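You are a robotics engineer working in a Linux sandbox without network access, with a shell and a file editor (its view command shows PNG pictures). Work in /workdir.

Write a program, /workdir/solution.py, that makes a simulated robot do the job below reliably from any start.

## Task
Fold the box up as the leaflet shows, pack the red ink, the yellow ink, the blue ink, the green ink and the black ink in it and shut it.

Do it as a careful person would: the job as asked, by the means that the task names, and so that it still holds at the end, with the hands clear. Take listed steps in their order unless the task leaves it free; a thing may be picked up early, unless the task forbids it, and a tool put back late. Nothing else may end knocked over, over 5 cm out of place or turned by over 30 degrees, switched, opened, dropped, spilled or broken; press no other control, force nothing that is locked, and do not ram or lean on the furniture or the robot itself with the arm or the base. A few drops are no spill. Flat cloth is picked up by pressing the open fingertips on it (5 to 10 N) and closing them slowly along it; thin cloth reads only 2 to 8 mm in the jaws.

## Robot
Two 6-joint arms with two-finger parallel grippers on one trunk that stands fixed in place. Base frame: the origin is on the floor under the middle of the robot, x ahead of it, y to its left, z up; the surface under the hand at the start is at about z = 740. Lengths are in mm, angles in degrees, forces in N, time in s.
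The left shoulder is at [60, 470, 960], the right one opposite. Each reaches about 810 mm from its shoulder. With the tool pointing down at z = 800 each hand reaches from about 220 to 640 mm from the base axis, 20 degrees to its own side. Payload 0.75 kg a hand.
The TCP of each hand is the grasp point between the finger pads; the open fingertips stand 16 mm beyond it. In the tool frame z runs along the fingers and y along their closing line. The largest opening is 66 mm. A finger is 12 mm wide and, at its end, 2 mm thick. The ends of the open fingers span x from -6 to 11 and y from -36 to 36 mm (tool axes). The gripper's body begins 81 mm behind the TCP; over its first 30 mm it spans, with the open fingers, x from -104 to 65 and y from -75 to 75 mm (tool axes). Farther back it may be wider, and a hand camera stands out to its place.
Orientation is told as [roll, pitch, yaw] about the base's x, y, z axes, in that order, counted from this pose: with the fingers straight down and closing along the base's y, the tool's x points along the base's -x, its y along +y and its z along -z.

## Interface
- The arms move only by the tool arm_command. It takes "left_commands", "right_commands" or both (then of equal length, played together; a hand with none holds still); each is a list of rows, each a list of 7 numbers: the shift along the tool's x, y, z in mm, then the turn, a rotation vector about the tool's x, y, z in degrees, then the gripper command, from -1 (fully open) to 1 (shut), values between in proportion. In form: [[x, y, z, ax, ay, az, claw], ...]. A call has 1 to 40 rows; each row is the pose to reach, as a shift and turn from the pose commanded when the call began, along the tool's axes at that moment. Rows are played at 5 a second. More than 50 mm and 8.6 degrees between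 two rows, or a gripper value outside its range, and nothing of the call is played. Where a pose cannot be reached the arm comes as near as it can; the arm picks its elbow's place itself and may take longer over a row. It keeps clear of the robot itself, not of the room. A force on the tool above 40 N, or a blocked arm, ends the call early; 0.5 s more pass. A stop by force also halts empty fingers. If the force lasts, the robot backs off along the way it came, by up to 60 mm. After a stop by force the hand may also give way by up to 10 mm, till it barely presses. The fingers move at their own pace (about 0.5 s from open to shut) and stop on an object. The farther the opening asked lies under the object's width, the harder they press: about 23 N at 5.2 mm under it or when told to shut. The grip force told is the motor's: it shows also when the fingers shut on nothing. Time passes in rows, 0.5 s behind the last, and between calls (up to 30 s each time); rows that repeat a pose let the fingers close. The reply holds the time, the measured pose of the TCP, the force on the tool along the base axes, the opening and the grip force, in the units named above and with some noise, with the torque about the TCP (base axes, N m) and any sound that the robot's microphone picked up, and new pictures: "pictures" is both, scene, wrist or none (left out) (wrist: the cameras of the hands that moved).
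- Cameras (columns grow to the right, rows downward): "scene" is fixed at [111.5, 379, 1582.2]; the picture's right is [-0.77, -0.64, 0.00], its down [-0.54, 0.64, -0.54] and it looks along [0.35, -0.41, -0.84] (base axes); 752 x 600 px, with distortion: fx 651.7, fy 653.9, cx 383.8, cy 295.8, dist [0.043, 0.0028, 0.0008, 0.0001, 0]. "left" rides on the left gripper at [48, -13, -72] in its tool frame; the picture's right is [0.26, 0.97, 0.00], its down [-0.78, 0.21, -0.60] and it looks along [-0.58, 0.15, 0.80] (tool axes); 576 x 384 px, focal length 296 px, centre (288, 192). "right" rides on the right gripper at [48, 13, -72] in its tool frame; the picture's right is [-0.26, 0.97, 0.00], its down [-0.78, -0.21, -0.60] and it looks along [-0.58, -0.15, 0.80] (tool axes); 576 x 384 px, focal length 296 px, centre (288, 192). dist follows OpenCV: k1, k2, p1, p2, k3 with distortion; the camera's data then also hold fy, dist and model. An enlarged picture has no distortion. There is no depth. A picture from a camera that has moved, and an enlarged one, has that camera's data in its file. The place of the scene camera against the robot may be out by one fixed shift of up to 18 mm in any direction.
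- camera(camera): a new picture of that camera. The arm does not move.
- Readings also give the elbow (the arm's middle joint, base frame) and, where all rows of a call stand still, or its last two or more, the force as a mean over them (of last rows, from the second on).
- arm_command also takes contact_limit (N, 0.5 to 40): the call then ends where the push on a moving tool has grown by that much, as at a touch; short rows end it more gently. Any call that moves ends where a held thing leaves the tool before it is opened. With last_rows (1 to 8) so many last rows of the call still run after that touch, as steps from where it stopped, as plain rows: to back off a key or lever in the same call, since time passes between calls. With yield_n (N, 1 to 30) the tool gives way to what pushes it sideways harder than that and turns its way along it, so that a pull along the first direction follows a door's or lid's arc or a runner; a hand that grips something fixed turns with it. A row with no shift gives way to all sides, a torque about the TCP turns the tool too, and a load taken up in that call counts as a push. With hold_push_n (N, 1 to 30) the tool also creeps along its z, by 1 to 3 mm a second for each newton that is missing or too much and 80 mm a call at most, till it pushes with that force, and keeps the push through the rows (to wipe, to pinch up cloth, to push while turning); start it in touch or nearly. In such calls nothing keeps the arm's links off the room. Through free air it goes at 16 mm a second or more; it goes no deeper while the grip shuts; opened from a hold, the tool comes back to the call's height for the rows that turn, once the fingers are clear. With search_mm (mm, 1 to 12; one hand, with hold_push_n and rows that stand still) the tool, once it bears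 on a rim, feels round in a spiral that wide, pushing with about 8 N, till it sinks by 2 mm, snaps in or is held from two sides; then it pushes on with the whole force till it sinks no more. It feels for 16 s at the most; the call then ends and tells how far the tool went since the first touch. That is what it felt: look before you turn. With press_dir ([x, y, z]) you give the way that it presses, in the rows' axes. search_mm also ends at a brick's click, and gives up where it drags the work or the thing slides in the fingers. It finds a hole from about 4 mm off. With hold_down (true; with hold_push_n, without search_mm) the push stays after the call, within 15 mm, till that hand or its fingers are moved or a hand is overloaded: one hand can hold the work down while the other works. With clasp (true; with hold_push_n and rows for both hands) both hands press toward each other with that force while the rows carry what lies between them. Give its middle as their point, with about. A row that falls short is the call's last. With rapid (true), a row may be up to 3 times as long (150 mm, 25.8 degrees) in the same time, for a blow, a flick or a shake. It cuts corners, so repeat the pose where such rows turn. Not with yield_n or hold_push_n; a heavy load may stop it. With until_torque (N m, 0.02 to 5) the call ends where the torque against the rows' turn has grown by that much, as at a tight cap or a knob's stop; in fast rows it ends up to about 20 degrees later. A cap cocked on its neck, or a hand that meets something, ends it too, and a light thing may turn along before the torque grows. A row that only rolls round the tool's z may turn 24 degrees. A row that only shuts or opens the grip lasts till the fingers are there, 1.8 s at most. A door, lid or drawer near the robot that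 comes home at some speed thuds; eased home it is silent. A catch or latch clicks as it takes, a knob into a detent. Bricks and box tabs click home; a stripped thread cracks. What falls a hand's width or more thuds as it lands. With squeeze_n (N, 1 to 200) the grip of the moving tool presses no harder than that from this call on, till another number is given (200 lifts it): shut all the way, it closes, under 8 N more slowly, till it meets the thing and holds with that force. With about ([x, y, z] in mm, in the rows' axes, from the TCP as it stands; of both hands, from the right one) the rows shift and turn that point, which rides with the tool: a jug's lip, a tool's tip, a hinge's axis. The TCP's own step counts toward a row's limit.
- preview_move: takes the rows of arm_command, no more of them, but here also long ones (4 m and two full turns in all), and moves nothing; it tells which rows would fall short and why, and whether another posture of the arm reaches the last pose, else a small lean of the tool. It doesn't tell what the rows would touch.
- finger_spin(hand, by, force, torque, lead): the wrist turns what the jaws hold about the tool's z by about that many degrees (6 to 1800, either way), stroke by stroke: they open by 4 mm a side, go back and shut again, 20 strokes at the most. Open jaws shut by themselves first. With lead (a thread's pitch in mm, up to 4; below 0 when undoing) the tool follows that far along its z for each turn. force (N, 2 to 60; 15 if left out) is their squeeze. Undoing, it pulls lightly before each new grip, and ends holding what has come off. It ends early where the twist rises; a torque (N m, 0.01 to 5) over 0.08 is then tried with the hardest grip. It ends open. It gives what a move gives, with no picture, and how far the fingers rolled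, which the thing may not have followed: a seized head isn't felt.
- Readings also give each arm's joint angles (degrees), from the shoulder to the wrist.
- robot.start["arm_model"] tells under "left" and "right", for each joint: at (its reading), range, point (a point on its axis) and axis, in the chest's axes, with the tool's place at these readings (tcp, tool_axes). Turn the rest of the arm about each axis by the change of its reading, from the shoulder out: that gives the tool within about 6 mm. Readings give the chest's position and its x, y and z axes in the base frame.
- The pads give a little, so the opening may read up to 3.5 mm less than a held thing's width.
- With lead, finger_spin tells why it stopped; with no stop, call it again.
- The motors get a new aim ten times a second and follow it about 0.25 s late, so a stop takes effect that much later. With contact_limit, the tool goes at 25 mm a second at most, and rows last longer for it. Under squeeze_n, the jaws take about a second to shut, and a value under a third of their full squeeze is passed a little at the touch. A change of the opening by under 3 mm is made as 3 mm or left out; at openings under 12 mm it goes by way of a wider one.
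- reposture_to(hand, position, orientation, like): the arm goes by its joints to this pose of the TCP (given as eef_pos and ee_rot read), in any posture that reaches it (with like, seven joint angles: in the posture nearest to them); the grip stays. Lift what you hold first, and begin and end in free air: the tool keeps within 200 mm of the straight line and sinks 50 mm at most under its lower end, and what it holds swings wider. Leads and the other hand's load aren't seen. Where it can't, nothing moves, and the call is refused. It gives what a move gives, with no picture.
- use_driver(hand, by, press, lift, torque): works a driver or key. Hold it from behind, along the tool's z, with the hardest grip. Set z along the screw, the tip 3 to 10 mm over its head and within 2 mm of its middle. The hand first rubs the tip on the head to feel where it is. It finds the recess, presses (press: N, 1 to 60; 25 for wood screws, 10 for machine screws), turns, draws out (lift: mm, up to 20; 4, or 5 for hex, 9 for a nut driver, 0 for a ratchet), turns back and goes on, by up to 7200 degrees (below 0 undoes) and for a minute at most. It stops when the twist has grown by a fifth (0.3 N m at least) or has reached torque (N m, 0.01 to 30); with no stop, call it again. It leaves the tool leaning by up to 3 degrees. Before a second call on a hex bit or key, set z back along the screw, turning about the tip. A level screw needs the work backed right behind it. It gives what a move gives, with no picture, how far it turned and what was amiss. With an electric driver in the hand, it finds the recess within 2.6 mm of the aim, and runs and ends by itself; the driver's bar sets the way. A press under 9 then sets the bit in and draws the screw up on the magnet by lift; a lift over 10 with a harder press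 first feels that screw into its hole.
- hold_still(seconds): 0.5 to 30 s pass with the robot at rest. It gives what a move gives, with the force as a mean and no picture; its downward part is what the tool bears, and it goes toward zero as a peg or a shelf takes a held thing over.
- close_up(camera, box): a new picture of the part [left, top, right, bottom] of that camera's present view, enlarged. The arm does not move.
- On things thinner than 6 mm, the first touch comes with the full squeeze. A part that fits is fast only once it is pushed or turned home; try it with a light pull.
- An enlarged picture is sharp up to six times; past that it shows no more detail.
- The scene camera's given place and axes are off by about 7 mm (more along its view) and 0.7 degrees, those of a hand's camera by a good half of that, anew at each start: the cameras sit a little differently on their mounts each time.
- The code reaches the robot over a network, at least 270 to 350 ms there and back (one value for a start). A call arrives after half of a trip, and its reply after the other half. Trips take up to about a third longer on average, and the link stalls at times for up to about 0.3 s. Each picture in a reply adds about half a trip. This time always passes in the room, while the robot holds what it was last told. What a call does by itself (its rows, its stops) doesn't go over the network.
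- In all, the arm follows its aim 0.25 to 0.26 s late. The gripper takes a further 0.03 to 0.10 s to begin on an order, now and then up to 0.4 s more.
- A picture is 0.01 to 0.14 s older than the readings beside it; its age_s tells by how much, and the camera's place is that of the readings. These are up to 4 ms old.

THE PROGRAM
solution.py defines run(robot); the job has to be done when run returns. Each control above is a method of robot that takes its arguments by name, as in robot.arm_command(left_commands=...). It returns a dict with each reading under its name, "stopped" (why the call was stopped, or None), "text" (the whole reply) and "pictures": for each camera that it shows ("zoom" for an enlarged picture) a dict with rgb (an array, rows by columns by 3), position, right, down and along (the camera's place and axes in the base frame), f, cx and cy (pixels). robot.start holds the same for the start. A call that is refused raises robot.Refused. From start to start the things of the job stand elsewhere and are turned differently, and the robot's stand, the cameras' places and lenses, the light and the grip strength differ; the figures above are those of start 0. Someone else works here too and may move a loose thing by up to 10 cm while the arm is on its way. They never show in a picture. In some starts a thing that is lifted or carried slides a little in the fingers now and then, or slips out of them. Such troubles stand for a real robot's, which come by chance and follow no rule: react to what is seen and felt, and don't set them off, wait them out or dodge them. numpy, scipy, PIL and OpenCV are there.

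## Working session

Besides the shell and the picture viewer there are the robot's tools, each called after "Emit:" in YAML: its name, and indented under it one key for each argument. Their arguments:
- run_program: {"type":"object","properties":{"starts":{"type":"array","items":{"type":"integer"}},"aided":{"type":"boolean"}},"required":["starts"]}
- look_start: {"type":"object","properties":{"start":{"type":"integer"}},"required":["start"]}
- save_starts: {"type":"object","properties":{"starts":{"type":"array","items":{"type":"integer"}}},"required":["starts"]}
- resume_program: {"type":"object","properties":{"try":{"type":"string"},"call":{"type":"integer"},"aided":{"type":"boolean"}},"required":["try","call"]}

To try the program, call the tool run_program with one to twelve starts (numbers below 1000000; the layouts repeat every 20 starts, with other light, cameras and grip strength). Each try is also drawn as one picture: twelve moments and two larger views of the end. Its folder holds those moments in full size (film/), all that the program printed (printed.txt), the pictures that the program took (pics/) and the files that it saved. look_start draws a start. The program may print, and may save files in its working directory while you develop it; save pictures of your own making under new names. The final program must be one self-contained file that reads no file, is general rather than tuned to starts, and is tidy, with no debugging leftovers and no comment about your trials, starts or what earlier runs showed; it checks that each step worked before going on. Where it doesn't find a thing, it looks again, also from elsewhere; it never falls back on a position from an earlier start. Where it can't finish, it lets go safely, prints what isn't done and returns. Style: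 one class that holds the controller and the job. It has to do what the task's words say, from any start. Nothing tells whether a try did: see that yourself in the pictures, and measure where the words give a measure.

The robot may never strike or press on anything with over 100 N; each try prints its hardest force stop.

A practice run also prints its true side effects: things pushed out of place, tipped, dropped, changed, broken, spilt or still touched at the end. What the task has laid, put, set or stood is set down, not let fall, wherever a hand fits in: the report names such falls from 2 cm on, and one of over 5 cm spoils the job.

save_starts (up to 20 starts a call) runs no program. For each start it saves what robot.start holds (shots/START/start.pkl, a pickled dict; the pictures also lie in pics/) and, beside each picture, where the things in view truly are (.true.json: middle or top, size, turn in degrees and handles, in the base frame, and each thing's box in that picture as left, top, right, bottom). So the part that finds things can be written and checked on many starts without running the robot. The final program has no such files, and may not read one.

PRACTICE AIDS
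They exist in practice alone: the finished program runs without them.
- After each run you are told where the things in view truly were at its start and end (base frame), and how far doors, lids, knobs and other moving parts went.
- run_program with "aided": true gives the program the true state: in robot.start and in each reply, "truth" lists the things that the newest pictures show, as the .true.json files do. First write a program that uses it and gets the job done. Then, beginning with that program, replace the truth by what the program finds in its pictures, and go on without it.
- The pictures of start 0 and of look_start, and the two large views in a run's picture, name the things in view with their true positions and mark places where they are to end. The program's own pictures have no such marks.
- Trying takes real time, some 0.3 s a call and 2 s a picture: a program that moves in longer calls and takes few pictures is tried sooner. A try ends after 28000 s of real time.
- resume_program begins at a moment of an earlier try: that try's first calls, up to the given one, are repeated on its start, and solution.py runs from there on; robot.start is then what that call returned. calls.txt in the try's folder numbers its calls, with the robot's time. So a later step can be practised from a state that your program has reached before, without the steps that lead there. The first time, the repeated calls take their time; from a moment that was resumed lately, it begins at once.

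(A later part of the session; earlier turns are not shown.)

```bash
cd /workdir/dev; cat parts/45_inks* parts/50_hold* parts/60_fold*
```

```text
    # ---------------------------------------------------------------- finding the inks

    def from_above(self, view, image, height):
        """An image of a view laid out on the table map, for things at this height over the table."""
        pixels, depth = self.project(view, TABLE_MAP + (self.table + height) * UP)
        return self.lookup(image, np.where(self.in_picture(view, pixels, depth)[..., None], pixels, -9.0))

    @staticmethod
    def ink_colours(view):
        """For each ink, how much each pixel has its colour."""
        red, green, blue = np.moveaxis(view["level"], -1, 0)
        return {"red": ramp(red - green, 0.3, 0.55),
                "yellow": ramp(np.minimum(red, green) - blue, 0.33, 0.65) * ramp(green - red, -0.3, -0.22) * ramp(green, 4.5, 4.8),
                "blue": ramp(blue - np.maximum(red, green), 0.15, 0.3),
                "green": ramp(np.minimum(green - red - 0.15, green - blue), 0.12, 0.25),
                "black": ramp(green, 4.75, 4.25) * ramp(red - green, -0.1, -0.04) * ramp(np.ptp(view["level"], axis=2), 0.5, 0.38)}

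    def spot_inks(self, view):
        """The pots that a view shows, as a pale label on a coloured disc: how far each is from the camera, and its place."""
        pale = view["level"].min(2)
        above, found = self.from_above(view, pale, POT_HEIGHT), {}
        x, y = MAP_STEP * np.mgrid[-14:15, -14:15]
        radius, angles, contrasts = np.hypot(x, y), np.radians(np.arange(0, 180, 15)), []
        mean = lambda image, kernel: cv2.filter2D(image, -1, kernel / kernel.sum())
        for angle in angles:
            across = x * np.cos(angle) + y * np.sin(angle)
            flanks = [mean(above, (side * across > 7) & (radius < 17)) for side in (-1, 1)]
            contrasts.append(mean(above, (np.abs(across) < 4) & (radius < 15)) - np.maximum(*flanks))
        around = mean(self.from_above(view, view["clues"][..., 0] + view["clues"][..., 3], POT_HEIGHT), (radius > 22) & (radius < 28))
        for colour, mask in self.ink_colours(view).items():
            disc = self.from_above(view, mask, POT_HEIGHT)
            score = mean(disc, radius < 18) - 0.5 * mean(disc, (radius > 22) & (radius < 28))
            score *= np.sqrt(np.clip(np.max(contrasts, 0), 0, 1)) * (0.2 + around)
            for _ in range(4):
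                row, column = np.unravel_index(score.argmax(), score.shape)
                if score[row, column] < 0.06:
                    break
                spot = self.fit_pot(view, pale, mask, TABLE_MAP[row, column], angles[np.argmax([c[row, column] for c in contrasts])])
                if spot is not None:
                    found[colour] = np.linalg.norm(spot - view["pose"][:3, 3]), spot
                    break
                score[max(row - 8, 0):row + 9, max(column - 8, 0):column + 9] = 0
        return found

    def fit_pot(self, view, pale, mask, spot, angle):
        """The middle of a pot's foot from the label and the disc on its top, or None if no pot is there."""
        spot = np.r_[spot[:2], self.table + CARD * self.in_box(spot)]
        top = np.stack([*np.mgrid[-25:26, -25:26], np.full((51, 51), POT_HEIGHT)], -1)
        radius, blur = np.hypot(top[..., 0], top[..., 1]), 0.4 + np.linalg.norm(spot - view["pose"][:3, 3]) / view["f"]
        label = ramp(np.abs(top[..., 0]) - 5.0, blur, -blur) * ramp(np.abs(top[..., 1]) - 15.2, blur, -blur)
        disc, image = ramp(radius - 19.5, blur, -blur) * (1 - label), np.dstack([np.exp(pale), mask])

        def likeness(x):
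            seen = self.lookup(image, self.project(view, spot + [x[0], x[1], 0] + top @ turn(2, x[2]).T)[0])
            return correlation(seen[radius < 18, 0], label[radius < 18]), correlation(seen[radius < 25, 1], disc[radius < 25])

        start = np.array([0.0, 0.0, np.degrees(angle)])
        fit = minimize(lambda x: -sum(likeness(x)), start, method="Nelder-Mead",
                       options=dict(initial_simplex=np.vstack([start, start + np.diag([2, 2, 6])]), xatol=0.2, fatol=0.003))
        return spot + [*fit.x[:2], 0] if likeness(fit.x)[0] > 0.8 and -fit.fun > 1.56 else None

    def in_box(self, spot):
        x, y, _ = apply(inverse(self.box), spot)
        return abs(x) < 80 and abs(y) < 58

    def note_inks(self, views):
        """Takes each pot's place from the nearest view that shows it, notes where the table is bare, and tells which pots were seen."""
        sightings = {}
        for view in views:
            self.bare |= cv2.morphologyEx((self.from_above(view, view["clues"], 0.0)[..., 3] > 0.5).astype(np.uint8), cv2.MORPH_CLOSE, np.ones((9, 9)))
            for colour, sighting in self.spot_inks(view).items():
                sightings.setdefault(colour, []).append(sighting)
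        self.inks.update({colour: min(seen, key=lambda sighting: sighting[0])[1] for colour, seen in sightings.items()})
        return set(sightings)

    def survey_inks(self, wanted=INKS):
        """Looks for the pots with the scene camera and from above, from one place after another till all are seen."""
        seen = self.note_inks([self.scene_view()])
        for hand, x, y, azimuth in INK_LOOKOUTS:
            self.park(OTHER[hand])
            self.travel(hand, pose(None, [x, y, self.table + 230.0]) @ facing(azimuth, 65), FULL_OPEN)
            self.wait(0.5)
            seen |= self.note_inks([self.hand_view(hand), self.scene_view()])
            if seen >= set(wanted):
                return
        raise GiveUp(f"the {' and the '.join(sorted(set(wanted) - seen))} ink cannot be found")

    # ---------------------------------------------------------------- holding and sliding the box

    def at(self, local, opening=None, force=(0.0, 0.0, 0.0)):
        """A waypoint from a pose and a force in the box's frame."""
        return Waypoint(self.box @ local, opening, self.box[:3, :3] @ force)

    def station(self, name):
        return pose(turn(2, 180), [*STATIONS[name], self.table])

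    def obstacles(self, skip=None, panels=True):
        """A search tree over the robot's stand, the leaflet's side of the table, the pots and the box's standing panels."""
        far = max(570.0, self.inks[skip][0] + 35.0 if skip else 0.0)
        parts = [block((170, -500, 800), (182, 400, 835), 14), apply(shift(far, 0, self.table) @ pose(turn(1, 25)), block((0, -520, 0), (0, 160, 290), 10))]
        for name, panel in panel_poses(self.angles).items() if panels else ():
            cells = np.argwhere(PANEL_MAP[::3, ::3] == list(PANELS).index(name))[:, ::-1] * 3 - MAP_CENTRE
            points = apply(panel, np.c_[cells, np.full(len(cells), CARD / 2)])
            parts.append(apply(self.box, points[points[:, 2] > 6]))
        ring = np.array([heading(a, 0) * r + z * UP for a in range(0, 360, 12) for r, z in ((POT_RADIUS, 10), (POT_RADIUS, POT_HEIGHT), (12, POT_HEIGHT))])
        parts += [spot + ring for colour, spot in self.inks.items() if colour != skip]
        return cKDTree(np.vstack(parts))

    def hold(self, hand, spot, attitude, force):
        """Presses the shut fingertips on a flat part of the box."""
        touch = shift(*spot, CARD + 2) @ attitude
        if self.holding[hand] != spot:
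            self.travel(hand, self.box @ shift(z=70) @ touch, 0.0)
            self.check_box()
            self.holding[hand] = spot
            self.move(hand, self.at(shift(z=20) @ touch), step=16)
            self.move(hand, self.at(touch), self.at(touch, force=(0, 0, force[2])), step=8)
        self.lean_on(hand, force)

    def lean_on(self, hand, force):
        self.move(hand, Waypoint(self.target(hand), None, self.box[:3, :3] @ force))

    def let_go(self, hand):
        """Lifts a hand straight up off the box, if it holds it."""
        if self.holding[hand] == "wall":
            self.move(hand, self.target(hand))
            self.grip(hand, 26, 4)
        if self.holding[hand]:
            self.move(hand, self.target(hand), self.rise(hand, 20), step=10)
            self.move(hand, self.rise(hand, 60), self.rise(hand, 120))
        self.holding[hand] = None

    def stand_by(self):
        self.travel("right", self.box @ shift(40, 140, 150) @ facing(270, 65, 0), FULL_OPEN, 130)

    def slide(self, hands, goal, force=12.0):
        """Drags the box to a pose with the hands that hold it down."""
        spots = {h: apply(inverse(self.box), self.where(h)[:3, 3]) for h in hands}
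        lag = {h: np.zeros(3) for h in hands}
        for _ in range(3):
            plans = {}
            for hand in hands:
                here = self.target(hand)
                end = np.r_[(apply(goal, spots[hand]) + lag[hand])[:2], here[2, 3]]
                pull = 5.0 * unit(end - here[:3, 3] + 1e-6)
                plans[hand] = [Waypoint(here, None, -force * UP)]
                plans[hand] += [Waypoint(pose(here[:3, :3], p), None, pull - force * UP) for p in np.linspace(here[:3, 3], end, 11)[1:]]
                plans[hand].append(Waypoint(plans[hand][-1].pose, None, -force * UP))
            self.play({h: self.plan(h, plans[h], 40.0) for h in hands})
            short = {h: (apply(goal, spots[h]) - self.where(h)[:3, 3]) * [1, 1, 0] for h in hands}
            if max(np.linalg.norm(v) for v in short.values()) < 4.0:
                break
            lag = {h: np.clip(lag[h] + short[h], -12, 12) for h in hands}
        self.box = shift(*-np.mean(list(short.values()), 0)) @ goal

    def dragging_attitude(self, hand, spot, goal):
        """The steepest roomy attitude, in the box's frame, at which a hand can hold a spot all the way to a goal."""
        tree, shape, options = self.obstacles(panels=False), hand_shape(0.0), []
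        inward = -np.sign(self.shoulder[hand][1])
        for azimuth in range(100, 20, -15):
            for dip in (60, 54, 48, 42, 36):
                attitude = facing(inward * azimuth, dip)
                poses = [shift(*apply(blend(self.box, goal, s), [*spot, CARD])) @ attitude for s in (0.0, 0.5, 1.0)]
                if all(self.at_ease(hand, p) and self.at_ease(hand, shift(z=70) @ p) for p in poses):
                    room = min(tree.query(apply(p, shape), distance_upper_bound=30)[0].min() for p in poses)
                    options.append((min(room, 20.0) + 0.2 * dip + 0.03 * azimuth, pose(self.box[:3, :3].T) @ attitude))
        if not options:
            raise OutOfReach(f"the {hand} hand cannot reach the box")
        return max(options, key=lambda option: option[0])[1]

    def lies_at(self, name, slack=14.0):
        way = inverse(self.box) @ self.station(name)
        return np.linalg.norm(way[:2, 3]) < slack and abs(yaw_of(way)) < slack / 3.0

    def bring(self, name):
        """Drags the box with both hands to a station, with its front to the left."""
        for _ in range(3):
            if self.lies_at(name):
                return
            self.stand_by()
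            self.let_go("left")
            for hand, spot in (("left", (0, -140)), ("right", (0, 130))):
                self.hold(hand, spot, self.dragging_attitude(hand, spot, self.station(name)), (0, 0, -11))
            self.slide(HANDS, self.station(name), 11.0)
            self.let_go("right")
            self.let_go("left")
            self.find_box()
        if not self.lies_at(name, 25.0):
            raise GiveUp("the box does not slide to its place")

    # ---------------------------------------------------------------- folding the tray

    def scoop(self, hand, name, station, width, attitude, top, pry, setting, sway=0.0):
        """Pries a flat panel off the table with one finger, bends it past its place and lets the crease set."""
        _, origin, way, _ = PANELS[name]
        frame = pose(np.column_stack([[*way, 0], np.cross(UP, [*way, 0]), UP]), [*np.where(np.abs(way) > 0, origin, station), 0])
        lever, radius = 2.0 + 150.0 / width, width - 15

        def point(x, z, push=0.0, lift=0.0):
            leaning = turn(frame[:3, 1], sway * ramp(z, 60.0, 85.0))
            return self.at(pose(leaning, apply(frame, [x, 0, z])) @ attitude, FULL_OPEN, frame[:3, :3] @ [-push, 0, lift])

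        def arc(distance, angle, inward=0.0, onward=0.0):
            c, s = np.cos(np.radians(angle)), np.sin(np.radians(angle))
            return point(distance * c, low + distance * s, inward * c + onward * s, onward * c - inward * s)

        self.travel(hand, point(width + 14, 50).pose, FULL_OPEN)
        self.check_box()
        self.move(hand, point(width + 9, 8), point(width + 9, 0, lift=-2), step=9)
        low = (inverse(self.box) @ self.where(hand) @ inverse(attitude))[2, 3]
        self.trace(hand, "down", frame, attitude)
        if self.angles.get(name, 0.0) < 12:
            self.move(hand, point(width + 9, low, 2, -3), point(width - 1, low, 4, -3), point(width - 1, low, 13, -3), step=3)
            self.trace(hand, "in", frame, attitude)
            self.move(hand, *[arc(width - 1, a, 13, min(lever, 0.5 * a)) for a in np.linspace(0, pry, int(pry / 2.2))], step=6)
            self.trace(hand, "pried", frame, attitude)
            self.wait(1.5)
            self.move(hand, arc(width, pry - 2), arc(width + 10, pry - 6), point(width + 8, 8), point(width + 8, low + 1), step=9)
            self.trace(hand, "popped", frame, attitude)
        self.move(hand, point(width - 4, low + 1, 1), point(width - 5, low + 1, 4), step=5)
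        self.trace(hand, "under", frame, attitude)
        self.move(hand, *[arc(np.interp(a, [0, 50], [width - 6, radius]), a, np.interp(a, [30, 70, 105, 130], [5, 0, 0, 4]),
                              lever * np.interp(a, [70, 130], [1, 1.6])) for a in np.linspace(7, top, int(top / 7))], step=12)
        self.trace(hand, "top", frame, attitude)
        self.wait(setting)
        self.move(hand, *[arc(radius, a) for a in np.linspace(top, 90, 5)], point(0.8 * radius, radius + 4), point(0.9 * radius, radius + 37), step=14)
        self.move(hand, self.rise(hand, 130))
        self.find_box(name)

    def fold_side(self, side):
        """Stands a side up with the right hand while the left holds the floor down."""
        name = SIDES[side] + " side"
        if self.holding["left"] == (15, -50) and not self.lies_at(name):
            self.slide(["left"], self.station(name), 13.0)
            self.find_box()
        self.bring(name)
        if not self.holding["left"]:
            self.stand_by()
        self.hold("left", (15, -50), facing(100, 53, 90), (7 * side, 0, -22))
        if side < 0:
            self.scoop("right", name, 30, 48.3, scooping((-1, 0), 15, 0, -1), 146, 26, 15)
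        else:
            self.scoop("right", name, 52, 48.3, scooping((1, 0), 12, 3, -1, 15), 148, 26, 15)

    def hold_for_ears(self, side):
        spot = (-30, -160) if side > 0 else (45, -160)
        self.bring("near side" if side > 0 else "far ears")
        if self.holding["left"] != spot:
            self.stand_by()
        self.hold("left", spot, facing(80, 50, -90), (0, 0, -16))

    def fold_ear(self, side, end):
        """Sweeps an ear round into the box with a fingertip of the right hand, low down, and lets the crease set."""
        wall, ear = SIDES[side] + " side", f"{SIDES[side]} {ENDS[end]} ear"
        finger, opening, top = 1 if side < 0 < end else -1, 34.0, 140.0

        def point(angle, push=0.0, gap=0.0, lift=0.0):
            panel = panel_poses({wall: np.interp(angle, [0, 70], [min(self.angles[wall], 82), 76]), ear: angle})[ear]
            facing_panel = panel_poses({wall: 80.0, ear: np.clip(angle, 15, 125)})[ear]
            attitude = pose(facing_panel[:3, :3]) @ aim([0, 0, 0], [-side, 0, 0.1], [0, 0, finger]) @ shift(y=finger * opening / 2)
            return self.at(shift(*apply(panel, [side * 104.0, end * 112.0, -gap - 1.0]) + lift * UP) @ attitude, opening, push * panel[:3, 2])

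        self.hold_for_ears(side)
        self.travel("right", point(0, gap=16, lift=55).pose, opening, 110)
        self.check_box()
        self.move("right", point(0, gap=16, lift=50), point(0, gap=12), point(0, gap=2), *[point(a, 3) for a in np.linspace(10, 40, 4)], step=10)
        self.move("right", *[point(a, 3) for a in np.linspace(50, top, 10)], step=12)
        self.trace("right", "ear")
        self.wait(SETTING_TIME)
        self.move("right", *[point(a) for a in np.linspace(top - 15, 85, 4)], point(85, gap=14), point(85, gap=14, lift=60), step=16)
        self.move("right", self.rise("right", 130))
        self.find_box(ear, wall)

    def nudge_side(self, side):
        """Pushes a side upright, so that it comes to rest as high as its crease lets it."""
        attitude = scooping((side, 0), 12, 0, -1)
        self.hold_for_ears(side)
        self.travel("right", self.box @ shift(side * 128, 0, 36) @ attitude, FULL_OPEN)
        self.move("right", self.at(shift(side * 91, 0, 36) @ attitude, None, (-3 * side, 0, 0)), step=8)
        self.trace("right", "nudged")
        self.wait(2)
        self.move("right", self.at(shift(side * 115, 0, 36) @ attitude), self.rise("right", 120), step=12)
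        self.find_box(SIDES[side] + " side")

    def raise_front(self):
        """Scoops the front wall up with the left hand while the right holds the floor down."""
        if self.angles.get("front wall", 0.0) < 5:
            self.bring("front wall")
        if self.holding["right"] != (0, 20):
            self.travel("left", self.box @ shift(0, -200, 130) @ facing(90, 60), FULL_OPEN)
        self.hold("right", (0, 20), facing(270, 48, 90), (0, -5, -18))
        self.scoop("left", "front wall", 0, 101.7, scooping((0, -1), 17, 0, -1), 88, 36, SETTING_TIME, 18)

    def straddle(self, y, z, opening, lean=0.0, force=(0.0, 0.0, 0.0)):
        """A waypoint for the left hand astride the front wall, from the place of its inner fingertip."""
        return self.at(shift(48, y, z) @ scooping((0, -1), lean, 0, -1, 0, opening) @ shift(y=opening), opening, force)

    def jaws(self, wall, top, inner, lean, opening, push, gap=0.0):
        """A waypoint with the left hand's inner fingertip on the inner wall, for the three creases' angles."""
        panel = panel_poses({"front wall": wall, "wall top": top, "inner wall": inner})["inner wall"]
        return self.straddle(*apply(panel, [0, -157.0, -gap])[1:], opening, lean, push * panel[:3, 2])

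    def roll_front(self):
        """Rolls the front wall over the ears between the left hand's fingers and wipes it down till its tabs click."""
        roll = ("front wall", "wall top", "inner wall")
        if self.holding["right"] != (0, 20):
            self.travel("left", self.box @ shift(0, -200, 150) @ facing(90, 60), FULL_OPEN)
        self.hold("right", (0, 20), facing(270, 48, 90), (0, 0, -12))
        if not self.lies_at("roll"):
            self.slide(["right"], self.station("roll"))
        self.lean_on("right", (0, -4, -18))
        wall, top, inner = [self.angles.get(name, 0.0) for name in roll]
        first = (wall, top, inner, np.interp(top + inner, [0, 40], [40, 28]), 30, 0, 6)
        self.travel("left", shift(y=40) @ self.jaws(*first).pose, 30, 140)
        self.check_box()
        self.move("left", self.jaws(*first), step=8)
        self.clicks = 0
        if top < 25:
            self.move("left", *[self.jaws(*w) for w in BENDING if w[0] > wall + 4], step=6)
            self.trace("left", "bent")
            self.wait(4)
            self.move("left", *[self.jaws(*w) for w in EASING], step=10)
            self.trace("left", "eased")
            top = inner = 0.0
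        self.move("left", *[self.jaws(*w) for w in ROLLING if w[1] + w[2] > top + inner or w[0] > 82], step=6)
        self.trace("left", "rolled")
        attitude, self.holding["right"] = facing(275, 48, 90), (0, 62)
        self.move("right", self.target("right"), *[self.at(shift(0, y, z) @ attitude) for y, z in ((40, 15), (62, 12), (62, 5))],
                  self.at(shift(0, 62, 5) @ attitude, None, (0, 0, -12)), step=10)
        self.holding["left"] = "wall"
        self.move("left", *[self.straddle(*w) for w in PINCHING], step=5)
        self.wait(2)
        self.trace("left", "pinched")
        for _ in range(3):
            for force in (10, 16, 22):
                if not self.clicks:
                    self.move("left", self.straddle(-67, 5, 2, 0, (0, -5, -force)))
                    self.wait(1)
                    self.trace("left", f"wiped {force}")
            if self.clicks:
                break
            self.move("left", self.straddle(-67, 5, 2), self.straddle(-58, 7, 20), self.straddle(-58, 14, 20), self.straddle(-66, 14, 2), step=5)
            self.wait(1)
        self.let_go("left")
        self.let_go("right")
        if self.clicks:
            self.angles.update(LOCKED)
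            self.set_creases = set(LOCKED) - {"front wall"}
        self.find_box(*roll[:1 if self.clicks else 3])
        self.set_creases = set(LOCKED) if self.clicks and self.angles.get("front wall", 0.0) > 82 else set()
```

```bash
cd /workdir/dev; cat parts/65_lid* parts/70_pack* parts/75_shut* parts/90_job* tail.py
```

```text
    # ---------------------------------------------------------------- folding the lid

    def carry_box(self, goal, tilt=0.0):
        """The waypoint at which the left hand, pinching the front wall, has the box at this pose, tipped forward by `tilt`."""
        return Waypoint(goal @ hinge([0, -73, 0], 0, tilt) @ self.wall_grip, None, (0.0, 0.0, -5.0))

    def hold_tray(self):
        """Pinches the front wall with the left hand and draws the box to the station for the lid."""
        if self.holding["left"] != "wall":
            if self.angles.get("back wall", 0.0) < 15:
                self.stand_by()
            grip = self.straddle(-57, 10, 24).pose
            self.travel("left", self.raised("left", grip, 75), 24)
            self.check_box()
            self.move("left", self.straddle(-57, 58, 24), self.straddle(-57, 10, 24), step=10)
            self.holding["left"] = "wall"
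            self.move("left", *[self.straddle(-67.5, 10, 0)] * 3, step=5)
            if not 4.0 < self.reading["left_opening"] < 15.0:
                raise GiveUp("the left hand has missed the front wall")
            self.find_box()
        self.wall_grip = inverse(self.box) @ self.target("left")
        if not self.lies_at("lid", 8.0):
            self.move("left", self.carry_box(self.station("lid")), step=8)
            self.box = self.station("lid")
            self.find_box()
            self.wall_grip = inverse(self.box) @ self.target("left")
        self.move("left", self.carry_box(self.box))

    def raise_lid(self):
        """Tips the tray so that the lid leaves the table, and sweeps the lid up from below."""
        def hook(angle, radius=200.0):
            c, s = np.cos(np.radians(angle)), np.sin(np.radians(angle))
            return self.at(shift(0, 71.5 + radius * c, radius * s) @ facing(270, np.interp(angle, [15, 100], [38, 72]), 0), 0.0)

        self.hold_tray()
        start = self.angles.get("back wall", 0.0)
        self.travel("right", self.box @ shift(0, 325, 40) @ facing(270, 38, 0), 0.0, 120 + 2 * start)
        if start < 15:
            self.move("left", self.carry_box(self.box, 19), step=6)
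        self.move("right", self.at(shift(0, 310, 14) @ facing(270, 38, 0)), hook(4, 190), hook(12, 195), step=12)
        self.trace("right", "under")
        self.play({"left": self.plan("left", [self.carry_box(self.box)], 6), "right": self.plan("right", [hook(a) for a in (16, 20, 25)], 8)})
        radius = 200.0 if self.angles.get("flap", 0.0) < 20 else 165.0
        self.move("right", *[hook(a, radius) for a in np.linspace(32, 100, 11)])
        self.trace("right", "100")
        self.wait(SETTING_TIME)
        self.move("right", *[hook(a, radius) for a in np.linspace(92, 45, 7)], hook(42, 260))
        self.angles.setdefault("lid", -1.0)
        self.find_box("back wall")

    def on_panel(self, name, angles, point, along, opening):
        """A waypoint with the fingers on either face of a panel, for the creases' angles."""
        panel = panel_poses({**self.angles, **angles})[name]
        return self.at(panel @ aim([*point, CARD / 2], [*along, 0], UP), opening)

    def pinch_panel(self, name, point):
        """Takes a panel of the raised lid between the right hand's fingers, coming from beyond the flap."""
        self.hold_tray()
        self.swing("right", point(self.angles.get(name, 0.0), 44, -80 if "wing" in name else -45).pose, 44)
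        self.check_box()
        start = self.angles.get(name, 0.0)
        self.move("right", point(start, 44, -20), point(start, 44), step=14)
        self.grip("right", 0, 4)
        self.trace("right", "gripped")
        return start

    def fold_wing(self, side):
        """Pinches a wing of the raised lid and turns it about its crease."""
        name, top = SIDES[side] + " wing", 156.0

        def point(angle, opening, depth=19.0):
            lean = np.radians(30.0 * angle / top)
            way = np.array([-side * np.sin(lean), -np.cos(lean)])
            wall = self.angles["back wall"] + (side < 0) * np.interp(angle, [85, top], [0, 18])
            return self.on_panel(name, {name: angle, "back wall": wall}, [side * 110, 220] + (depth - 19.0) * way, way, opening)

        start = self.pinch_panel(name, point)
        self.move("right", *[point(a, 0) for a in np.linspace(10, top, 15) if a > start])
        self.trace("right", "top")
        self.wait(SETTING_TIME + 5)
        self.move("right", *[point(a, 0) for a in np.linspace(top - 10, 90, 5)])
        self.move("right", point(90, 20), point(90, 20), point(90, 20, -80), step=16)
        self.angles[name] = 85.0
        self.find_box("back wall", name)

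    def fold_flap(self):
        """Pinches the flap and turns it about its crease while the lid sinks back."""
        top = 125.0

        def point(angle, opening, depth=20.0, wall=None):
            if wall is None:
                wall = np.interp(angle, [self.angles.get("flap", 0.0), top], [self.angles["back wall"], 18.0])
            return self.on_panel("flap", {"flap": angle, "back wall": wall}, [0, 294 - depth], [0, -1], opening)

        start = self.pinch_panel("flap", point)
        self.move("right", *[point(a, 0) for a in np.linspace(10, top, 13) if a > start])
        self.trace("right", "top")
        self.wait(SETTING_TIME + 5)
        self.move("right", *[point(a, 0, wall=w) for a, w in np.linspace((top - 10, 22), (72, 45), 5)])
        self.move("right", point(72, 24, wall=45), point(72, 24, wall=45), point(72, 24, -40, 45), step=16)
        self.angles["flap"] = 70.0
        self.find_box("back wall", "flap")

    # ---------------------------------------------------------------- moving the inks

    def pot_grips(self, hand, spot, tree, opening):
        """For each lean of the hand, the roomiest pose that holds a pot standing on `spot`, and its room."""
        shape, grips = hand_shape(opening), {}
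        outward = np.degrees(np.arctan2(*(spot - self.shoulder[hand])[1::-1]))
        for lean in (0, 10, 20, 30, 40):
            for swivel in range(-90, 91, 10):
                grip = shift(*spot + 7 * UP) @ facing(outward + swivel, 90 - lean)
                if self.at_ease(hand, grip) and self.at_ease(hand, shift(z=65) @ grip):
                    room = min(tree.query(apply(grip, shape), distance_upper_bound=12)[0].min(), 10.0) - 0.02 * abs(swivel) - 0.06 * lean
                    if room > grips.get(lean, (-9,))[0]:
                        grips[lean] = room, grip
        return grips

    def plan_carry(self, colour, goal, hands):
        """The room, the hand and the two poses that are best for taking a pot to a goal; None if no hand reaches both."""
        tree, options = self.obstacles(colour), []
        for hand in hands:
            take, put = self.pot_grips(hand, self.inks[colour], tree, FULL_OPEN - 6), self.pot_grips(hand, goal, tree, 50.0)
            options += [(min(take[lean][0], put[lean][0]) - 3.0 * (hand == "right"), hand, take[lean][1], put[lean][1]) for lean in take if lean in put]
        return max(options, key=lambda option: option[0], default=None)

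    def has_pot(self, hand):
        return 30.0 < self.reading[hand + "_opening"] < 47.0

    def set_down(self, hand, put):
        self.move(hand, shift(z=18) @ put, step=14)
        self.move(hand, put, step=7)
        self.grip(hand, 50, 3)
        self.move(hand, shift(z=30) @ put, self.rise(hand, 75), step=14)

    def look_at_pot(self, hand, colour, grip):
        """Looks at a pot from above its grip, and from elsewhere if it is not there. Tells how far it was from its known place."""
        known = self.inks[colour]
        self.travel(hand, self.raised(hand, grip @ shift(z=-75), 75), FULL_OPEN, 80)
        self.wait(0.5)
        if colour not in self.note_inks([self.hand_view(hand)]):
            self.survey_inks([colour])
            return np.inf
        return np.linalg.norm(self.inks[colour] - known)

    def carry(self, colour, goal, hands=HANDS):
        """Takes a pot to a goal, low over the table."""
        for _ in range(3):
            plan = self.plan_carry(colour, goal, hands)
            if plan is None:
                raise OutOfReach(f"no hand reaches both the {colour} ink and its place")
            _, hand, take, put = plan
            self.log("carry", colour, hand, round(plan[0], 1), take[:3, 3], put[:3, 3], take[:3, 2])
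            self.park(OTHER[hand])
            if self.look_at_pot(hand, colour, take) < 10.0:
                break
        else:
            raise GiveUp(f"the {colour} ink is not where it was seen")
        take[:2, 3] = self.inks[colour][:2]
        high = 62.0 if self.in_box(goal) or self.in_box(take[:3, 3]) else 34.0
        over = lambda m, z: pose(m[:3, :3], [*m[:2, 3], self.table + 7 + z])
        self.move(hand, over(take, high), over(take, 30), take, step=12)
        self.grip(hand, 0, 5)
        self.trace(hand, "took")
        try:
            if not self.has_pot(hand):
                raise GiveUp(f"the {colour} ink was missed")
            way = np.linalg.norm(put[:2, 3] - take[:2, 3])
            climb = [over(take, 34), over(blend(take, put, max(0.0, 1 - 190.0 / way)), 34), over(blend(take, put, max(0.0, 1 - 150.0 / way)), high)]
            self.move(hand, *climb, over(put, high), step=16)
            if not self.has_pot(hand):
                raise GiveUp(f"the {colour} ink has slipped")
            self.set_down(hand, put)
        except GiveUp:
            if self.has_pot(hand):
                self.move(hand, self.rise(hand, 7 + high), over(take, high), step=14)
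                self.set_down(hand, take)
            raise
        self.inks[colour] = goal
        self.look_at_pot(hand, colour, put)

    def room_map(self):
        """For each place on the table map, how far a pot there would stand from where the box and the fingers must go."""
        def distance(shapes):
            zone = np.ones(TABLE_MAP.shape[:2], np.uint8)
            for box, outline in shapes:
                cells = (apply(box, np.c_[outline, 0 * outline[:, 0]]) - TABLE_MAP[0, 0])[:, 1::-1] / MAP_STEP
                cv2.fillPoly(zone, [np.round(cells).astype(np.int32)], 0)
            return MAP_STEP * cv2.distanceTransform(zone, cv2.DIST_L2, 5) - POT_RADIUS

        stations = [(self.station(name), PANELS["floor"][3] if name in ("roll", "lid") else OUTLINE) for name in STATIONS]
        return np.minimum(distance(stations) - 24.0, distance([(blend(self.box, stations[0][0], s), OUTLINE) for s in np.linspace(0, 1, 9)]) - 3.0)

    def in_the_way(self, colour):
        """Whether a pot stands where the box is to be folded, or where the left hand could not pack it from."""
        spot = self.inks[colour]
        row, column = np.clip((spot - TABLE_MAP[0, 0])[:2] / MAP_STEP, 0, np.array(self.bare.shape) - 1).astype(int)
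        return self.room_map()[row, column] < 0 or np.linalg.norm((spot - self.shoulder["left"])[:2]) > 690

    def put_aside(self, colour):
        """Moves a pot to a bare place on the table, out of the way."""
        free = (cv2.distanceTransform(self.bare, cv2.DIST_L2, 5) * MAP_STEP > POT_RADIUS + 9) & (self.room_map() > 6)
        places = TABLE_MAP[free & (TABLE_MAP[..., 0] > 240) & (TABLE_MAP[..., 0] < 570) & (TABLE_MAP[..., 1] > 0)] + self.table * UP
        spacing = cKDTree([spot for other, spot in self.inks.items() if other != colour]).query(places)[0]
        cost = np.linalg.norm(places - self.inks[colour], axis=1) + 0.3 * np.abs(places[:, 1] - 110) + 8.0 * np.maximum(72 - spacing, 0)
        cost[spacing < 50] = np.inf
        while np.isfinite(cost).any():
            place = places[cost.argmin()]
            if self.plan_carry(colour, place, HANDS):
                return self.carry(colour, place)
            cost[np.linalg.norm(places - place, axis=1) < 40] = np.inf
        raise GiveUp(f"there is no free place for the {colour} ink")

    def pack(self, colour):
        """Puts a pot on its seat in the box."""
        if self.holding["left"]:
            self.park("right")
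            self.hold_tray()
            self.let_go("left")
            self.travel("left", self.box @ shift(0, -70, 130) @ facing(90, 65), FULL_OPEN)
        self.find_box()
        seat = apply(self.box, [*SEATS[INKS.index(colour)], CARD])
        self.carry(colour, seat)
        self.log("packed", colour, self.inks[colour] - seat)
        if np.linalg.norm(self.inks[colour] - seat) < 8.0:
            self.packed.add(colour)

    # ---------------------------------------------------------------- shutting

    def behind_lid(self, wall, lid, gap=0.0, push=0.0, radius=None):
        """A waypoint with the right hand's upper fingertip on the lid's outside, for the creases' angles."""
        usual, dip, opening = [np.interp(wall + lid, [42, 96, 154], row) for row in ((116, 75, 48), (22, 35, 47), (36, 60, 64))]
        panel = panel_poses({"back wall": wall, "lid": lid})["lid"]
        tip = apply(panel, [0, 119.5 + (radius or usual), -gap - 1.0])
        return self.at(shift(*tip) @ facing(270, dip, 90) @ shift(y=-opening / 2), opening, push * panel[:3, 2])

    def on_flap(self, wall, lid, flap, gap=0.0, push=0.0):
        """A waypoint with the left hand's fingertips on the flap's outside."""
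        panel = panel_poses({"back wall": wall, "lid": lid, "flap": flap})["flap"]
        return self.at(shift(*apply(panel, [0, 277.0, -gap - 2.0])) @ facing(90, 36, 0), 50.0, (0, push, 0))

    def shut(self):
        """Pushes the lid over with the right hand, while the left backs the box and then tucks the flap in."""
        backing = lambda y, z: self.at(shift(0, y, z) @ facing(90, 36, 0), 50.0)
        if not self.lies_at("lid", 20.0):
            self.hold_tray()
        self.travel("left", backing(-95, 50).pose, 50.0)
        wall, lid = self.angles["back wall"], self.angles["lid"]
        start = self.behind_lid(wall, lid, 16, radius=170)
        self.travel("right", start.pose, start.opening)
        self.check_box()
        self.move("left", backing(-88, 38), backing(-76.5, 38), step=8)
        self.move("right", self.behind_lid(wall, lid, 10), self.behind_lid(wall + 6, lid), step=12)
        upright = max(lid, 8.0)
        self.move("right", *[self.behind_lid(*w) for w in np.linspace((min(wall + 12, 88), lid), (88, upright), 8)], step=16)
        self.trace("right", "up")
        self.move("right", *[self.behind_lid(88, a, 0, 3) for a in np.linspace(upright, 66, 6)[1:]], step=8)
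        self.trace("right", "ajar")
        self.angles.update({"back wall": 87.0, "lid": 64.0})
        self.find_box()
        wall, lid, flap = [self.angles[name] for name in ("back wall", "lid", "flap")]
        self.move("left", backing(-100, 50), backing(-105, 90), self.on_flap(wall, lid, flap, 16), self.on_flap(wall, lid, flap, 2), step=14)
        self.trace("left", "at flap")
        for lower, bend in ((lid + 2, 90), (lid + 5, 108), (80, 104)):
            self.play({"left": self.plan("left", [self.on_flap(wall, lower, bend, 0, 5)], 4),
                       "right": self.plan("right", [self.behind_lid(88, 66 + lower - lid, 0, 3)], 4)})
            self.trace("left", f"tuck {lower:.0f} {bend}")
        self.move("left", backing(-100, 85), step=10)
        self.trace("left", "off")
        self.move("right", self.behind_lid(88, 90, 0, 9), step=4)
        self.trace("right", "down")
        self.wait(5)
        self.move("right", self.behind_lid(88, 90, 15), self.rise("right", 140))
        self.move("left", backing(-130, 130))
        self.wait(3)
        self.angles.update({"back wall": 88.0, "lid": 92.0, "flap": 88.0})
        self.find_box("lid")

    # ---------------------------------------------------------------- the job

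    def open_steps(self):
        """The steps that are still to do, in the leaflet's order: what each is, and the method and arguments that do it."""
        angle = lambda name: self.angles.get(name, 0.0)
        if not self.set_creases:
            if angle("front wall") < 10:
                yield from ((f"put the {colour} ink aside", self.put_aside, colour) for colour in INKS if self.in_the_way(colour))
                yield from ((f"stand the {SIDES[side]} side up", self.fold_side, side) for side in (-1, 1) if angle(SIDES[side] + " side") < 60)
                for side in (1, -1):
                    yield from ((f"fold the {SIDES[side]} {ENDS[end]} ear in", self.fold_ear, side, end)
                                for end in (side, -side) if angle(f"{SIDES[side]} {ENDS[end]} ear") < 70)
                    if angle(SIDES[side] + " side") < 77:
                        yield f"straighten the {SIDES[side]} side", self.nudge_side, side
            if angle("front wall") < 33:
                yield "raise the front wall", self.raise_front
            yield "roll the front wall in till it clicks", self.roll_front
        wings = [side for side in (1, -1) if angle(SIDES[side] + " wing") < 72]
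        if angle("back wall") < (36 if wings else 20):
            yield "raise the back wall", self.raise_lid
        yield from ((f"fold the {SIDES[side]} wing in", self.fold_wing, side) for side in wings)
        if angle("flap") < 55:
            yield "fold the flap", self.fold_flap
        yield from ((f"pack the {colour} ink", self.pack, colour) for colour in INKS if colour not in self.packed)
        if angle("back wall") + angle("lid") < 174:
            yield "shut the lid", self.shut

    def free_hands(self):
        """Opens both hands a little and lifts them off whatever they touch."""
        for hand in HANDS:
            for opening in (26.0, 45.0, FULL_OPEN):
                try:
                    self.move(hand, self.target(hand))
                    self.grip(hand, max(opening, self.opening[hand], self.reading[hand + "_opening"] + 8), 4)
                    self.move(hand, self.rise(hand, 150), step=12)
                    self.anchor(hand)
                    break
                except (GiveUp, self.robot.Refused):
                    continue
            self.holding[hand] = None

    def take_stock(self):
        """Finds the box, its creases and the pots again after a step went wrong."""
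        self.free_hands()
        for hand in HANDS:
            self.park(hand)
        loose = [name for name in CREASES if name in self.angles and name not in self.set_creases]
        for hand, y in (("left", -150), ("right", 200)):
            self.travel(hand, self.within_reach(hand, self.box @ shift(0, y, 260) @ facing(90 * np.sign(-y), 55)), FULL_OPEN)
        self.find_box(*loose)
        self.note_inks([self.hand_view("left"), self.scene_view()])

    def work(self):
        for hand in HANDS:
            self.anchor(hand)
            self.park(hand)
        self.calibrate()
        self.survey_inks()
        self.carry_on()

    def carry_on(self):
        tries, troubled = Counter(), False
        while True:
            what, method, *arguments = ("find the box again", self.take_stock) if troubled else next(self.open_steps(), (None, None))
            if what is None:
                return
            tries[what] += 1
            if tries[what] > (25 if troubled else 5):
                raise GiveUp(f"could not {what}")
            self.begin(what)
            try:
                method(*arguments)
                troubled = False
            except (GiveUp, self.robot.Refused) as trouble:
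                print(f"Trying to {what}: {trouble}")
                troubled = True

    def run(self):
        try:
            self.work()
        except (GiveUp, self.robot.Refused) as reason:
            left = [step[0] for step in self.open_steps()] if len(self.inks) == len(INKS) else ["the whole job"]
            print(f"Stopped: {reason}. Not done: {'; '.join(left)}.")
        self.free_hands()


def run(robot):
    InkBoxPacker(robot).run()
```

```bash
cd /workdir/dev; cat harness.py geom.py shots.py; cat /workdir/pr
```

```text
import pickle, traceback, time, os
np.set_printoptions(precision=1, suppress=True, linewidth=250)
NAMES = {'box front wall': 'front wall', 'box wall top': 'wall top', 'box inner wall': 'inner wall', 'box back wall': 'back wall', 'box lid': 'lid', 'box lid flap': 'flap'}
for a, b in (('right', 'near'), ('left', 'far')):
    NAMES.update({f'box {a} side': f'{b} side', f'box {a} front ear': f'{b} front ear', f'box {a} back ear': f'{b} back ear', f'box {a} lid wing': f'{b} wing'})
SHORT = {n: ''.join(w[0] for w in n.split()) for n in CREASES}; SHORT.update({'lid': 'lid', 'flap': 'flap', 'near wing': 'nW', 'far wing': 'fW'})
class Spy:
    def __init__(s, robot, n0=0):
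        s._r = robot; s.start = robot.start; s.Refused = robot.Refused; s.n = n0; s.log = []; s.fits = []; s.truth = {}; s.tag = ''; s.job = None; s.shown = {}; s.npic = 0
        s.note('start', {}, robot.start)
    def note(s, name, kw, r):
        for t in r.get('truth', []) or []: s.truth[t['name']] = dict(t, n=s.n)
        if name != 'start':
            for c, p in (r.get('pictures') or {}).items(): p['index'] = s.npic; p['n'] = s.n; s.npic += 1
        e = {k: v for k, v in r.items() if k != 'text'}; e['pictures'] = {c: {k: v for k, v in p.items() if k != 'rgb'} for c, p in (r.get('pictures') or {}).items()}
        extra = [l[:110] for l in r['text'].split('\n') if not l.startswith(('time_s', 'left_', 'right_', 'chest', 'left joints', 'right joints')) and 'times; it has' not in l and not l.startswith('stops so far')]
        if extra and name not in ('start', 'camera', 'close_up'): print('   !', s.n, extra)
        e.update(tag=s.tag, call=name, n=s.n, extra=extra)
        j = s.job
        if j is not None: e.update(state=pickle.dumps({k: v for k, v in j.__dict__.items() if k not in ('robot', 'bare', 'reading', 'scene')}))
        s.log.append(e)
    def __getattr__(s, name):
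        f = getattr(s._r, name)
        def call(**kw):
            r = f(**kw); s.n += 1; s.note(name, kw, r); return r
        return call
class Dev(InkBoxPacker):
    dry = False; fix = np.eye(4)
    def ck(s, name=None):
        if s.dry: return
        d = {k: v for k, v in s.__dict__.items() if k != 'robot'}; d['reading'] = {k: v for k, v in s.reading.items() if k != 'pictures'}
        d['bare'] = np.packbits(s.bare)
        pickle.dump((s.robot.n, d, s.robot.truth), open(f'ck_{name or s.robot.n}.pkl', 'wb'))
    def begin(s, what):
        s.robot.tag = what; s.ck(); print('==', s.robot.n, 't%.0f' % s.reading['time_s'], what)
        if STOP and what.startswith(STOP): raise KeyboardInterrupt
    def log(s, *a):
        print('  ', s.robot.n, *a)
    def true_box(s):
        b = s.robot.truth['box']; return s.fix @ pose(turn(2, b['yaw']), [*b['centre'][:2], 740])
    def true_angles(s): return {NAMES[k]: t['now'] for k, t in s.robot.truth.items() if k in NAMES}
    def ang(s):
        out = []
        for n, a in s.true_angles().items():
            if abs(a - s.robot.shown.get(n, 0)) >= 2.5: out.append(f"{SHORT[n]}={a:.0f}"); s.robot.shown[n] = a
        return ' '.join(out)
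    def trace(s, hand, note, frame=np.eye(4), attitude=np.eye(4)):
        if s.dry: return
        aided = 'box' in s.robot.truth
        B = s.true_box() if aided else s.box; W = inverse(frame) @ inverse(B) @ s.where(hand) @ inverse(attitude); d = inverse(s.box) @ B
        print('  ', s.robot.n, note, W[:3, 3].round().astype(int), 'F', ((B @ frame)[:3, :3].T @ s.reading[hand + '_force']).round().astype(int), s.ang(), 'd(%.0f %.0f %.0f)' % (d[0, 3], d[1, 3], yaw_of(d)),
              'op%.0f/%.0f' % (s.reading[hand + '_opening'], s.reading[hand + '_finger_force']) if s.opening[hand] < 65 else '')
    def fit_box(s, views, box, angles, creases):
        out = InkBoxPacker.fit_box(s, views, box, angles, creases)
        if not getattr(s, 'noted', False):
            s.robot.fits.append(dict(n=s.robot.n, tag=s.robot.tag, views=[{k: v for k, v in w.items() if k not in ('rgb', 'level', 'clues')} for w in views], box=box, angles=dict(angles), creases=creases,
                set_creases=set(s.set_creases), out=out, truth=(s.true_box(), s.true_angles()) if 'box' in s.robot.truth else None))
        s.noted = True
        return out
    def log_box(s, box, angles, share, names):
        s.noted = False; text = ' '.join(f"{SHORT[n]}:{angles.get(n, 0):.0f}" for n in names); bad = False
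        if 'box' in s.robot.truth:
            d = inverse(s.true_box()) @ box; A = s.true_angles(); bad = np.linalg.norm(d[:2, 3]) > 5 or abs(yaw_of(d)) > 2.5
            wrong = {n: angles.get(n, 0) - a for n, a in A.items() if abs(angles.get(n, 0) - a) > (5 if n in names or n == 'back wall' else 10)}
            bad |= any(abs(e) > 12 for e in wrong.values())
            text += ' e(%.0f %.0f %.0f) ' % (d[0, 3], d[1, 3], yaw_of(d)) + ' '.join(f"{SHORT[n]}{e:+.0f}" for n, e in wrong.items()) + ' | ' + s.ang() + (' tilt %d' % s.robot.truth['box']['tilt'] if s.robot.truth['box']['tilt'] else '')
        print('  ', s.robot.n, 'VISION' if bad else 'see', 'q%.2f' % share, '(%.0f %.0f %.0f)' % (box[0, 3], box[1, 3], yaw_of(box) % 360), text)
    def calibrate(s):
        InkBoxPacker.calibrate(s); s.noted = False
        if 'box' in s.robot.truth: s.fix = shift(*(s.box[:3, 3] - s.true_box()[:3, 3])); print('fix', s.fix[:3, 3], 'yaw %.1f' % yaw_of(inverse(s.true_box()) @ s.box))
    def note_inks(s, views):
        seen = InkBoxPacker.note_inks(s, views); T = s.robot.truth
        print('  ', s.robot.n, 'inks', ' '.join(c + str(s.inks[c][:2].round().astype(int)) + ('e%.0f' % np.linalg.norm((s.inks[c] - apply(s.fix, T[c + ' ink']['centre']))[:2]) if c + ' ink' in T else '') for c in INKS if c in seen))
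        return seen
def revive(robot, blob):
    n, d, truth = pickle.loads(blob)
    spy = Spy(robot, n); job = Dev.__new__(Dev); job.__dict__.update(d); job.robot = spy; spy.truth = dict(truth, **spy.truth)
    job.bare = np.unpackbits(job.bare)[:TABLE_MAP[..., 0].size].reshape(TABLE_MAP.shape[:2])
    return job
def run(robot):
    job = revive(robot, RESUME) if RESUME else Dev(Spy(robot))
    job.robot.job = job
    try: experiment(job)
    except KeyboardInterrupt: pass
    except Exception: print(traceback.format_exc()[-1500:])
    finally:
        pickle.dump((job.robot.log, job.robot.fits), open('log.pkl', 'wb')); job.ck('end'); print('END t%.0f' % job.reading['time_s'], job.robot.n)
STOP = None
def experiment(s):
    if RESUME: s.work = s.carry_on
    s.run()
import sys; sys.path.insert(0,'/workdir/dev')
from core import *
from scipy.spatial import cKDTree
def boxpts(x,y,z,st=9):
    g=[np.linspace(a,b,max(2,int(abs(b-a)/st)+1)) for a,b in (x,y,z)]
    P=np.stack(np.meshgrid(*g,indexing='ij'),-1); m=np.ones(P.shape[:3],bool); m[1:-1,1:-1,1:-1]=False
    return P[m]
def finger(o,s,b0=0):
    P=[]
    for b in np.r_[0,3,6,np.arange(10,76,6.5)]:
        if b<b0: continue
        for x in np.linspace(-4.8-.33*b,4.8+.36*min(b,68),2+int(b/12)):
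            P+=[(x,s*(o/2+.09*b),-b),(x,s*(o/2+2.7+.33*min(b,65)),-b)]
    return np.array(P)
_c={}
def body(h,o):
    k=(h,round(o))
    if k not in _c:
        cy=-14 if h=='left' else 14
        _c[k]=np.vstack([boxpts((-24,20),(-75,75),(-125,-97)),boxpts((-28,24),(-26,26),(-150,-125)),boxpts((-32,28),(-36,36),(-235,-150),14),
          boxpts((-107,-60),(-24,24),(-152,-108)),boxpts((-60,-24),(-15,15),(-140,-115)),boxpts((42,64),(cy-11,cy+11),(-108,-84)),boxpts((20,42),(cy-4,cy+4),(-112,-98))]+
          [boxpts((-22,20),(s*(o/2+3),s*(o/2+22)),(-97,-75)) for s in(-1,1)])
    return _c[k]
def cloud(h,o,b0=0): return np.vstack([body(h,o),finger(o,1,b0),finger(o,-1,b0)])
def forearm(j,h,q):
    e,w,_=j.links(h,q); return e+(w-e)*np.linspace(0,1,10)[:,None]
def env_clear(P,xl=565):
    plat=np.linalg.norm(np.maximum(np.c_[P[:,0]-182,P[:,2]-835,800-P[:,2]],0),axis=1)
    leaf=-(P[:,0]-xl)*np.cos(np.radians(25))+(P[:,2]-740)*np.sin(np.radians(25))
    return plat.min(),leaf.min()
class Mock:
    class Refused(Exception): pass
    def __init__(s,job,start): s.j=job; s.start=start; s.t=0; s.worst={}
    def reply(s):
        j=s.j; r=dict(stopped=None,text='',time_s=s.t,pictures={})
        for h in HANDS:
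            M=j.links(h,j.goal[h])[2]; r[h+'_eef_pos']=M[:3,3]; r[h+'_ee_rot']=Rotation.from_matrix(M[:3,:3]@np.diag([-1.,1,-1])).as_euler('xyz',degrees=True)
            q=j.goal[h]*JOINT_SIGN[h]; r[h+'_joint angles']=[q[0],q[1],0,*q[2:]]; r[h+'_force']=np.zeros(3); r[h+'_opening']=j.opening[h]; r[h+'_finger_force']=0
        return r
    def arm_command(s,**k):
        for key in ('left_commands','right_commands'):
            if key in k:
                R=[np.eye(4)]+[small_pose(np.array(r[:6])) for r in k[key]]
                for a,b in zip(R,R[1:]):
                    w=inverse(a)@b
                    if np.linalg.norm(w[:3,3])>50 or np.linalg.norm(rotation_vector(w))>8.6: print('ROW LIMIT',key,np.linalg.norm(w[:3,3]),np.linalg.norm(rotation_vector(w)))
        s.t+=.9+.2*len(k.get('left_commands',k.get('right_commands'))); return s.reply()
    def hold_still(s,seconds): s.t+=seconds+.4; return s.reply()
    def reposture_to(s,**k): s.t+=2; return s.reply()
def dry(xl):
    import pickle
    ns={'__name__':'sol'}; exec(open('/workdir/solution.py').read(),ns)
    Dev=ns['Dev']; n,d,truth=pickle.loads(ns['RESUME']); j=Dev.__new__(Dev); j.__dict__.update(d); j.__dict__.setdefault('force',{h:np.zeros(3) for h in HANDS}); j.__dict__.setdefault('angles',{})
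    m=Mock(j,dict(j.reading,pictures={},text='')); spy=ns['Spy'](m,n); spy.truth=truth; j.robot=spy; spy.job=j
    Dev.snap=lambda *a,**k: None; Dev.hand_view=lambda *a,**k: None; Dev.show=lambda *a,**k: None; Dev.ck=lambda *a,**k: None; j.dry=True
    play=Dev.play; worst={}; at={}
    def chk(s,plans,**k):
        n=max(map(len,plans.values())); prev=dict(s.goal)
        for i in range(n):
            C={};w={}
            for h in HANDS:
                q,o=plans[h][min(i,len(plans[h])-1)][:2] if h in plans else (s.goal[h],s.opening[h])
                M=s.hand_at(h,q); C[h]=apply(M,cloud(h,o)); F=forearm(s,h,q)
                if h in plans:
                    a=env_clear(C[h],xl); b=env_clear(F,xl)
                    w[h[0]+'plat']=min(a[0],b[0]-40); w[h[0]+'leaf']=min(a[1],b[1]-40); w[h[0]+'low']=apply(M,body(h,o))[:,2].min()-740
                    w[h[0]+'q5']=abs(q[4]); w[h[0]+'-dq']=-abs(q-prev[h]).max(); prev[h]=q
            w['hands']=cKDTree(C['left']).query(C['right'])[0].min()
            W=worst.setdefault(spy.tag,{})
            for k_,v in w.items():
                if v<W.get(k_,1e9): W[k_]=v; hh='left' if k_[0]=='l' else 'right' if k_[0]=='r' else list(plans)[0]; at[spy.tag,k_]=apply(inverse(s.box),s.hand_at(hh,prev[hh])[:3,3]).round().astype(int).tolist()
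        return play(s,plans,**k)
    Dev.play=chk
    ns['print']=lambda *a,**k: None
    try: ns['experiment'](j)
    except Exception:
        import traceback; print(spy.tag,traceback.format_exc()[-500:])
    for t,w in worst.items(): print(t,' '.join(f'{k}={v:.0f}'+(str(at[t,k]) if v<20 else '') for k,v in w.items() if (v<-12 if 'dq' in k else v<(20 if 'q5' in k else 45))))
    print('time',round(m.t))
if __name__=='__main__': dry(float(sys.argv[1]) if len(sys.argv)>1 else 585)
import sys; sys.path.insert(0,'/workdir/dev')
import pickle, json
from core import *
import an
def shot(n):
    st=pickle.load(open(f'/workdir/shots/{n}/start.pkl','rb')); T={}
    for cam in('scene','left','right'):
        t=json.load(open(f'/workdir/shots/{n}/pics/000_{cam}.true.json'))
        for o in (t if isinstance(t,list) else t.get('things',t.get('truth'))): T[o['name']]=o
    return st,T
class Still:
    def __init__(s,st): s.start=st
#!/bin/bash
d=$(ls -d /workdir/runs/$(printf %03d $1)_* | head -1); grep -v '^\.\.\.\.' $d/printed.txt | grep -v '^$' | cut -c1-${2:-260}
```

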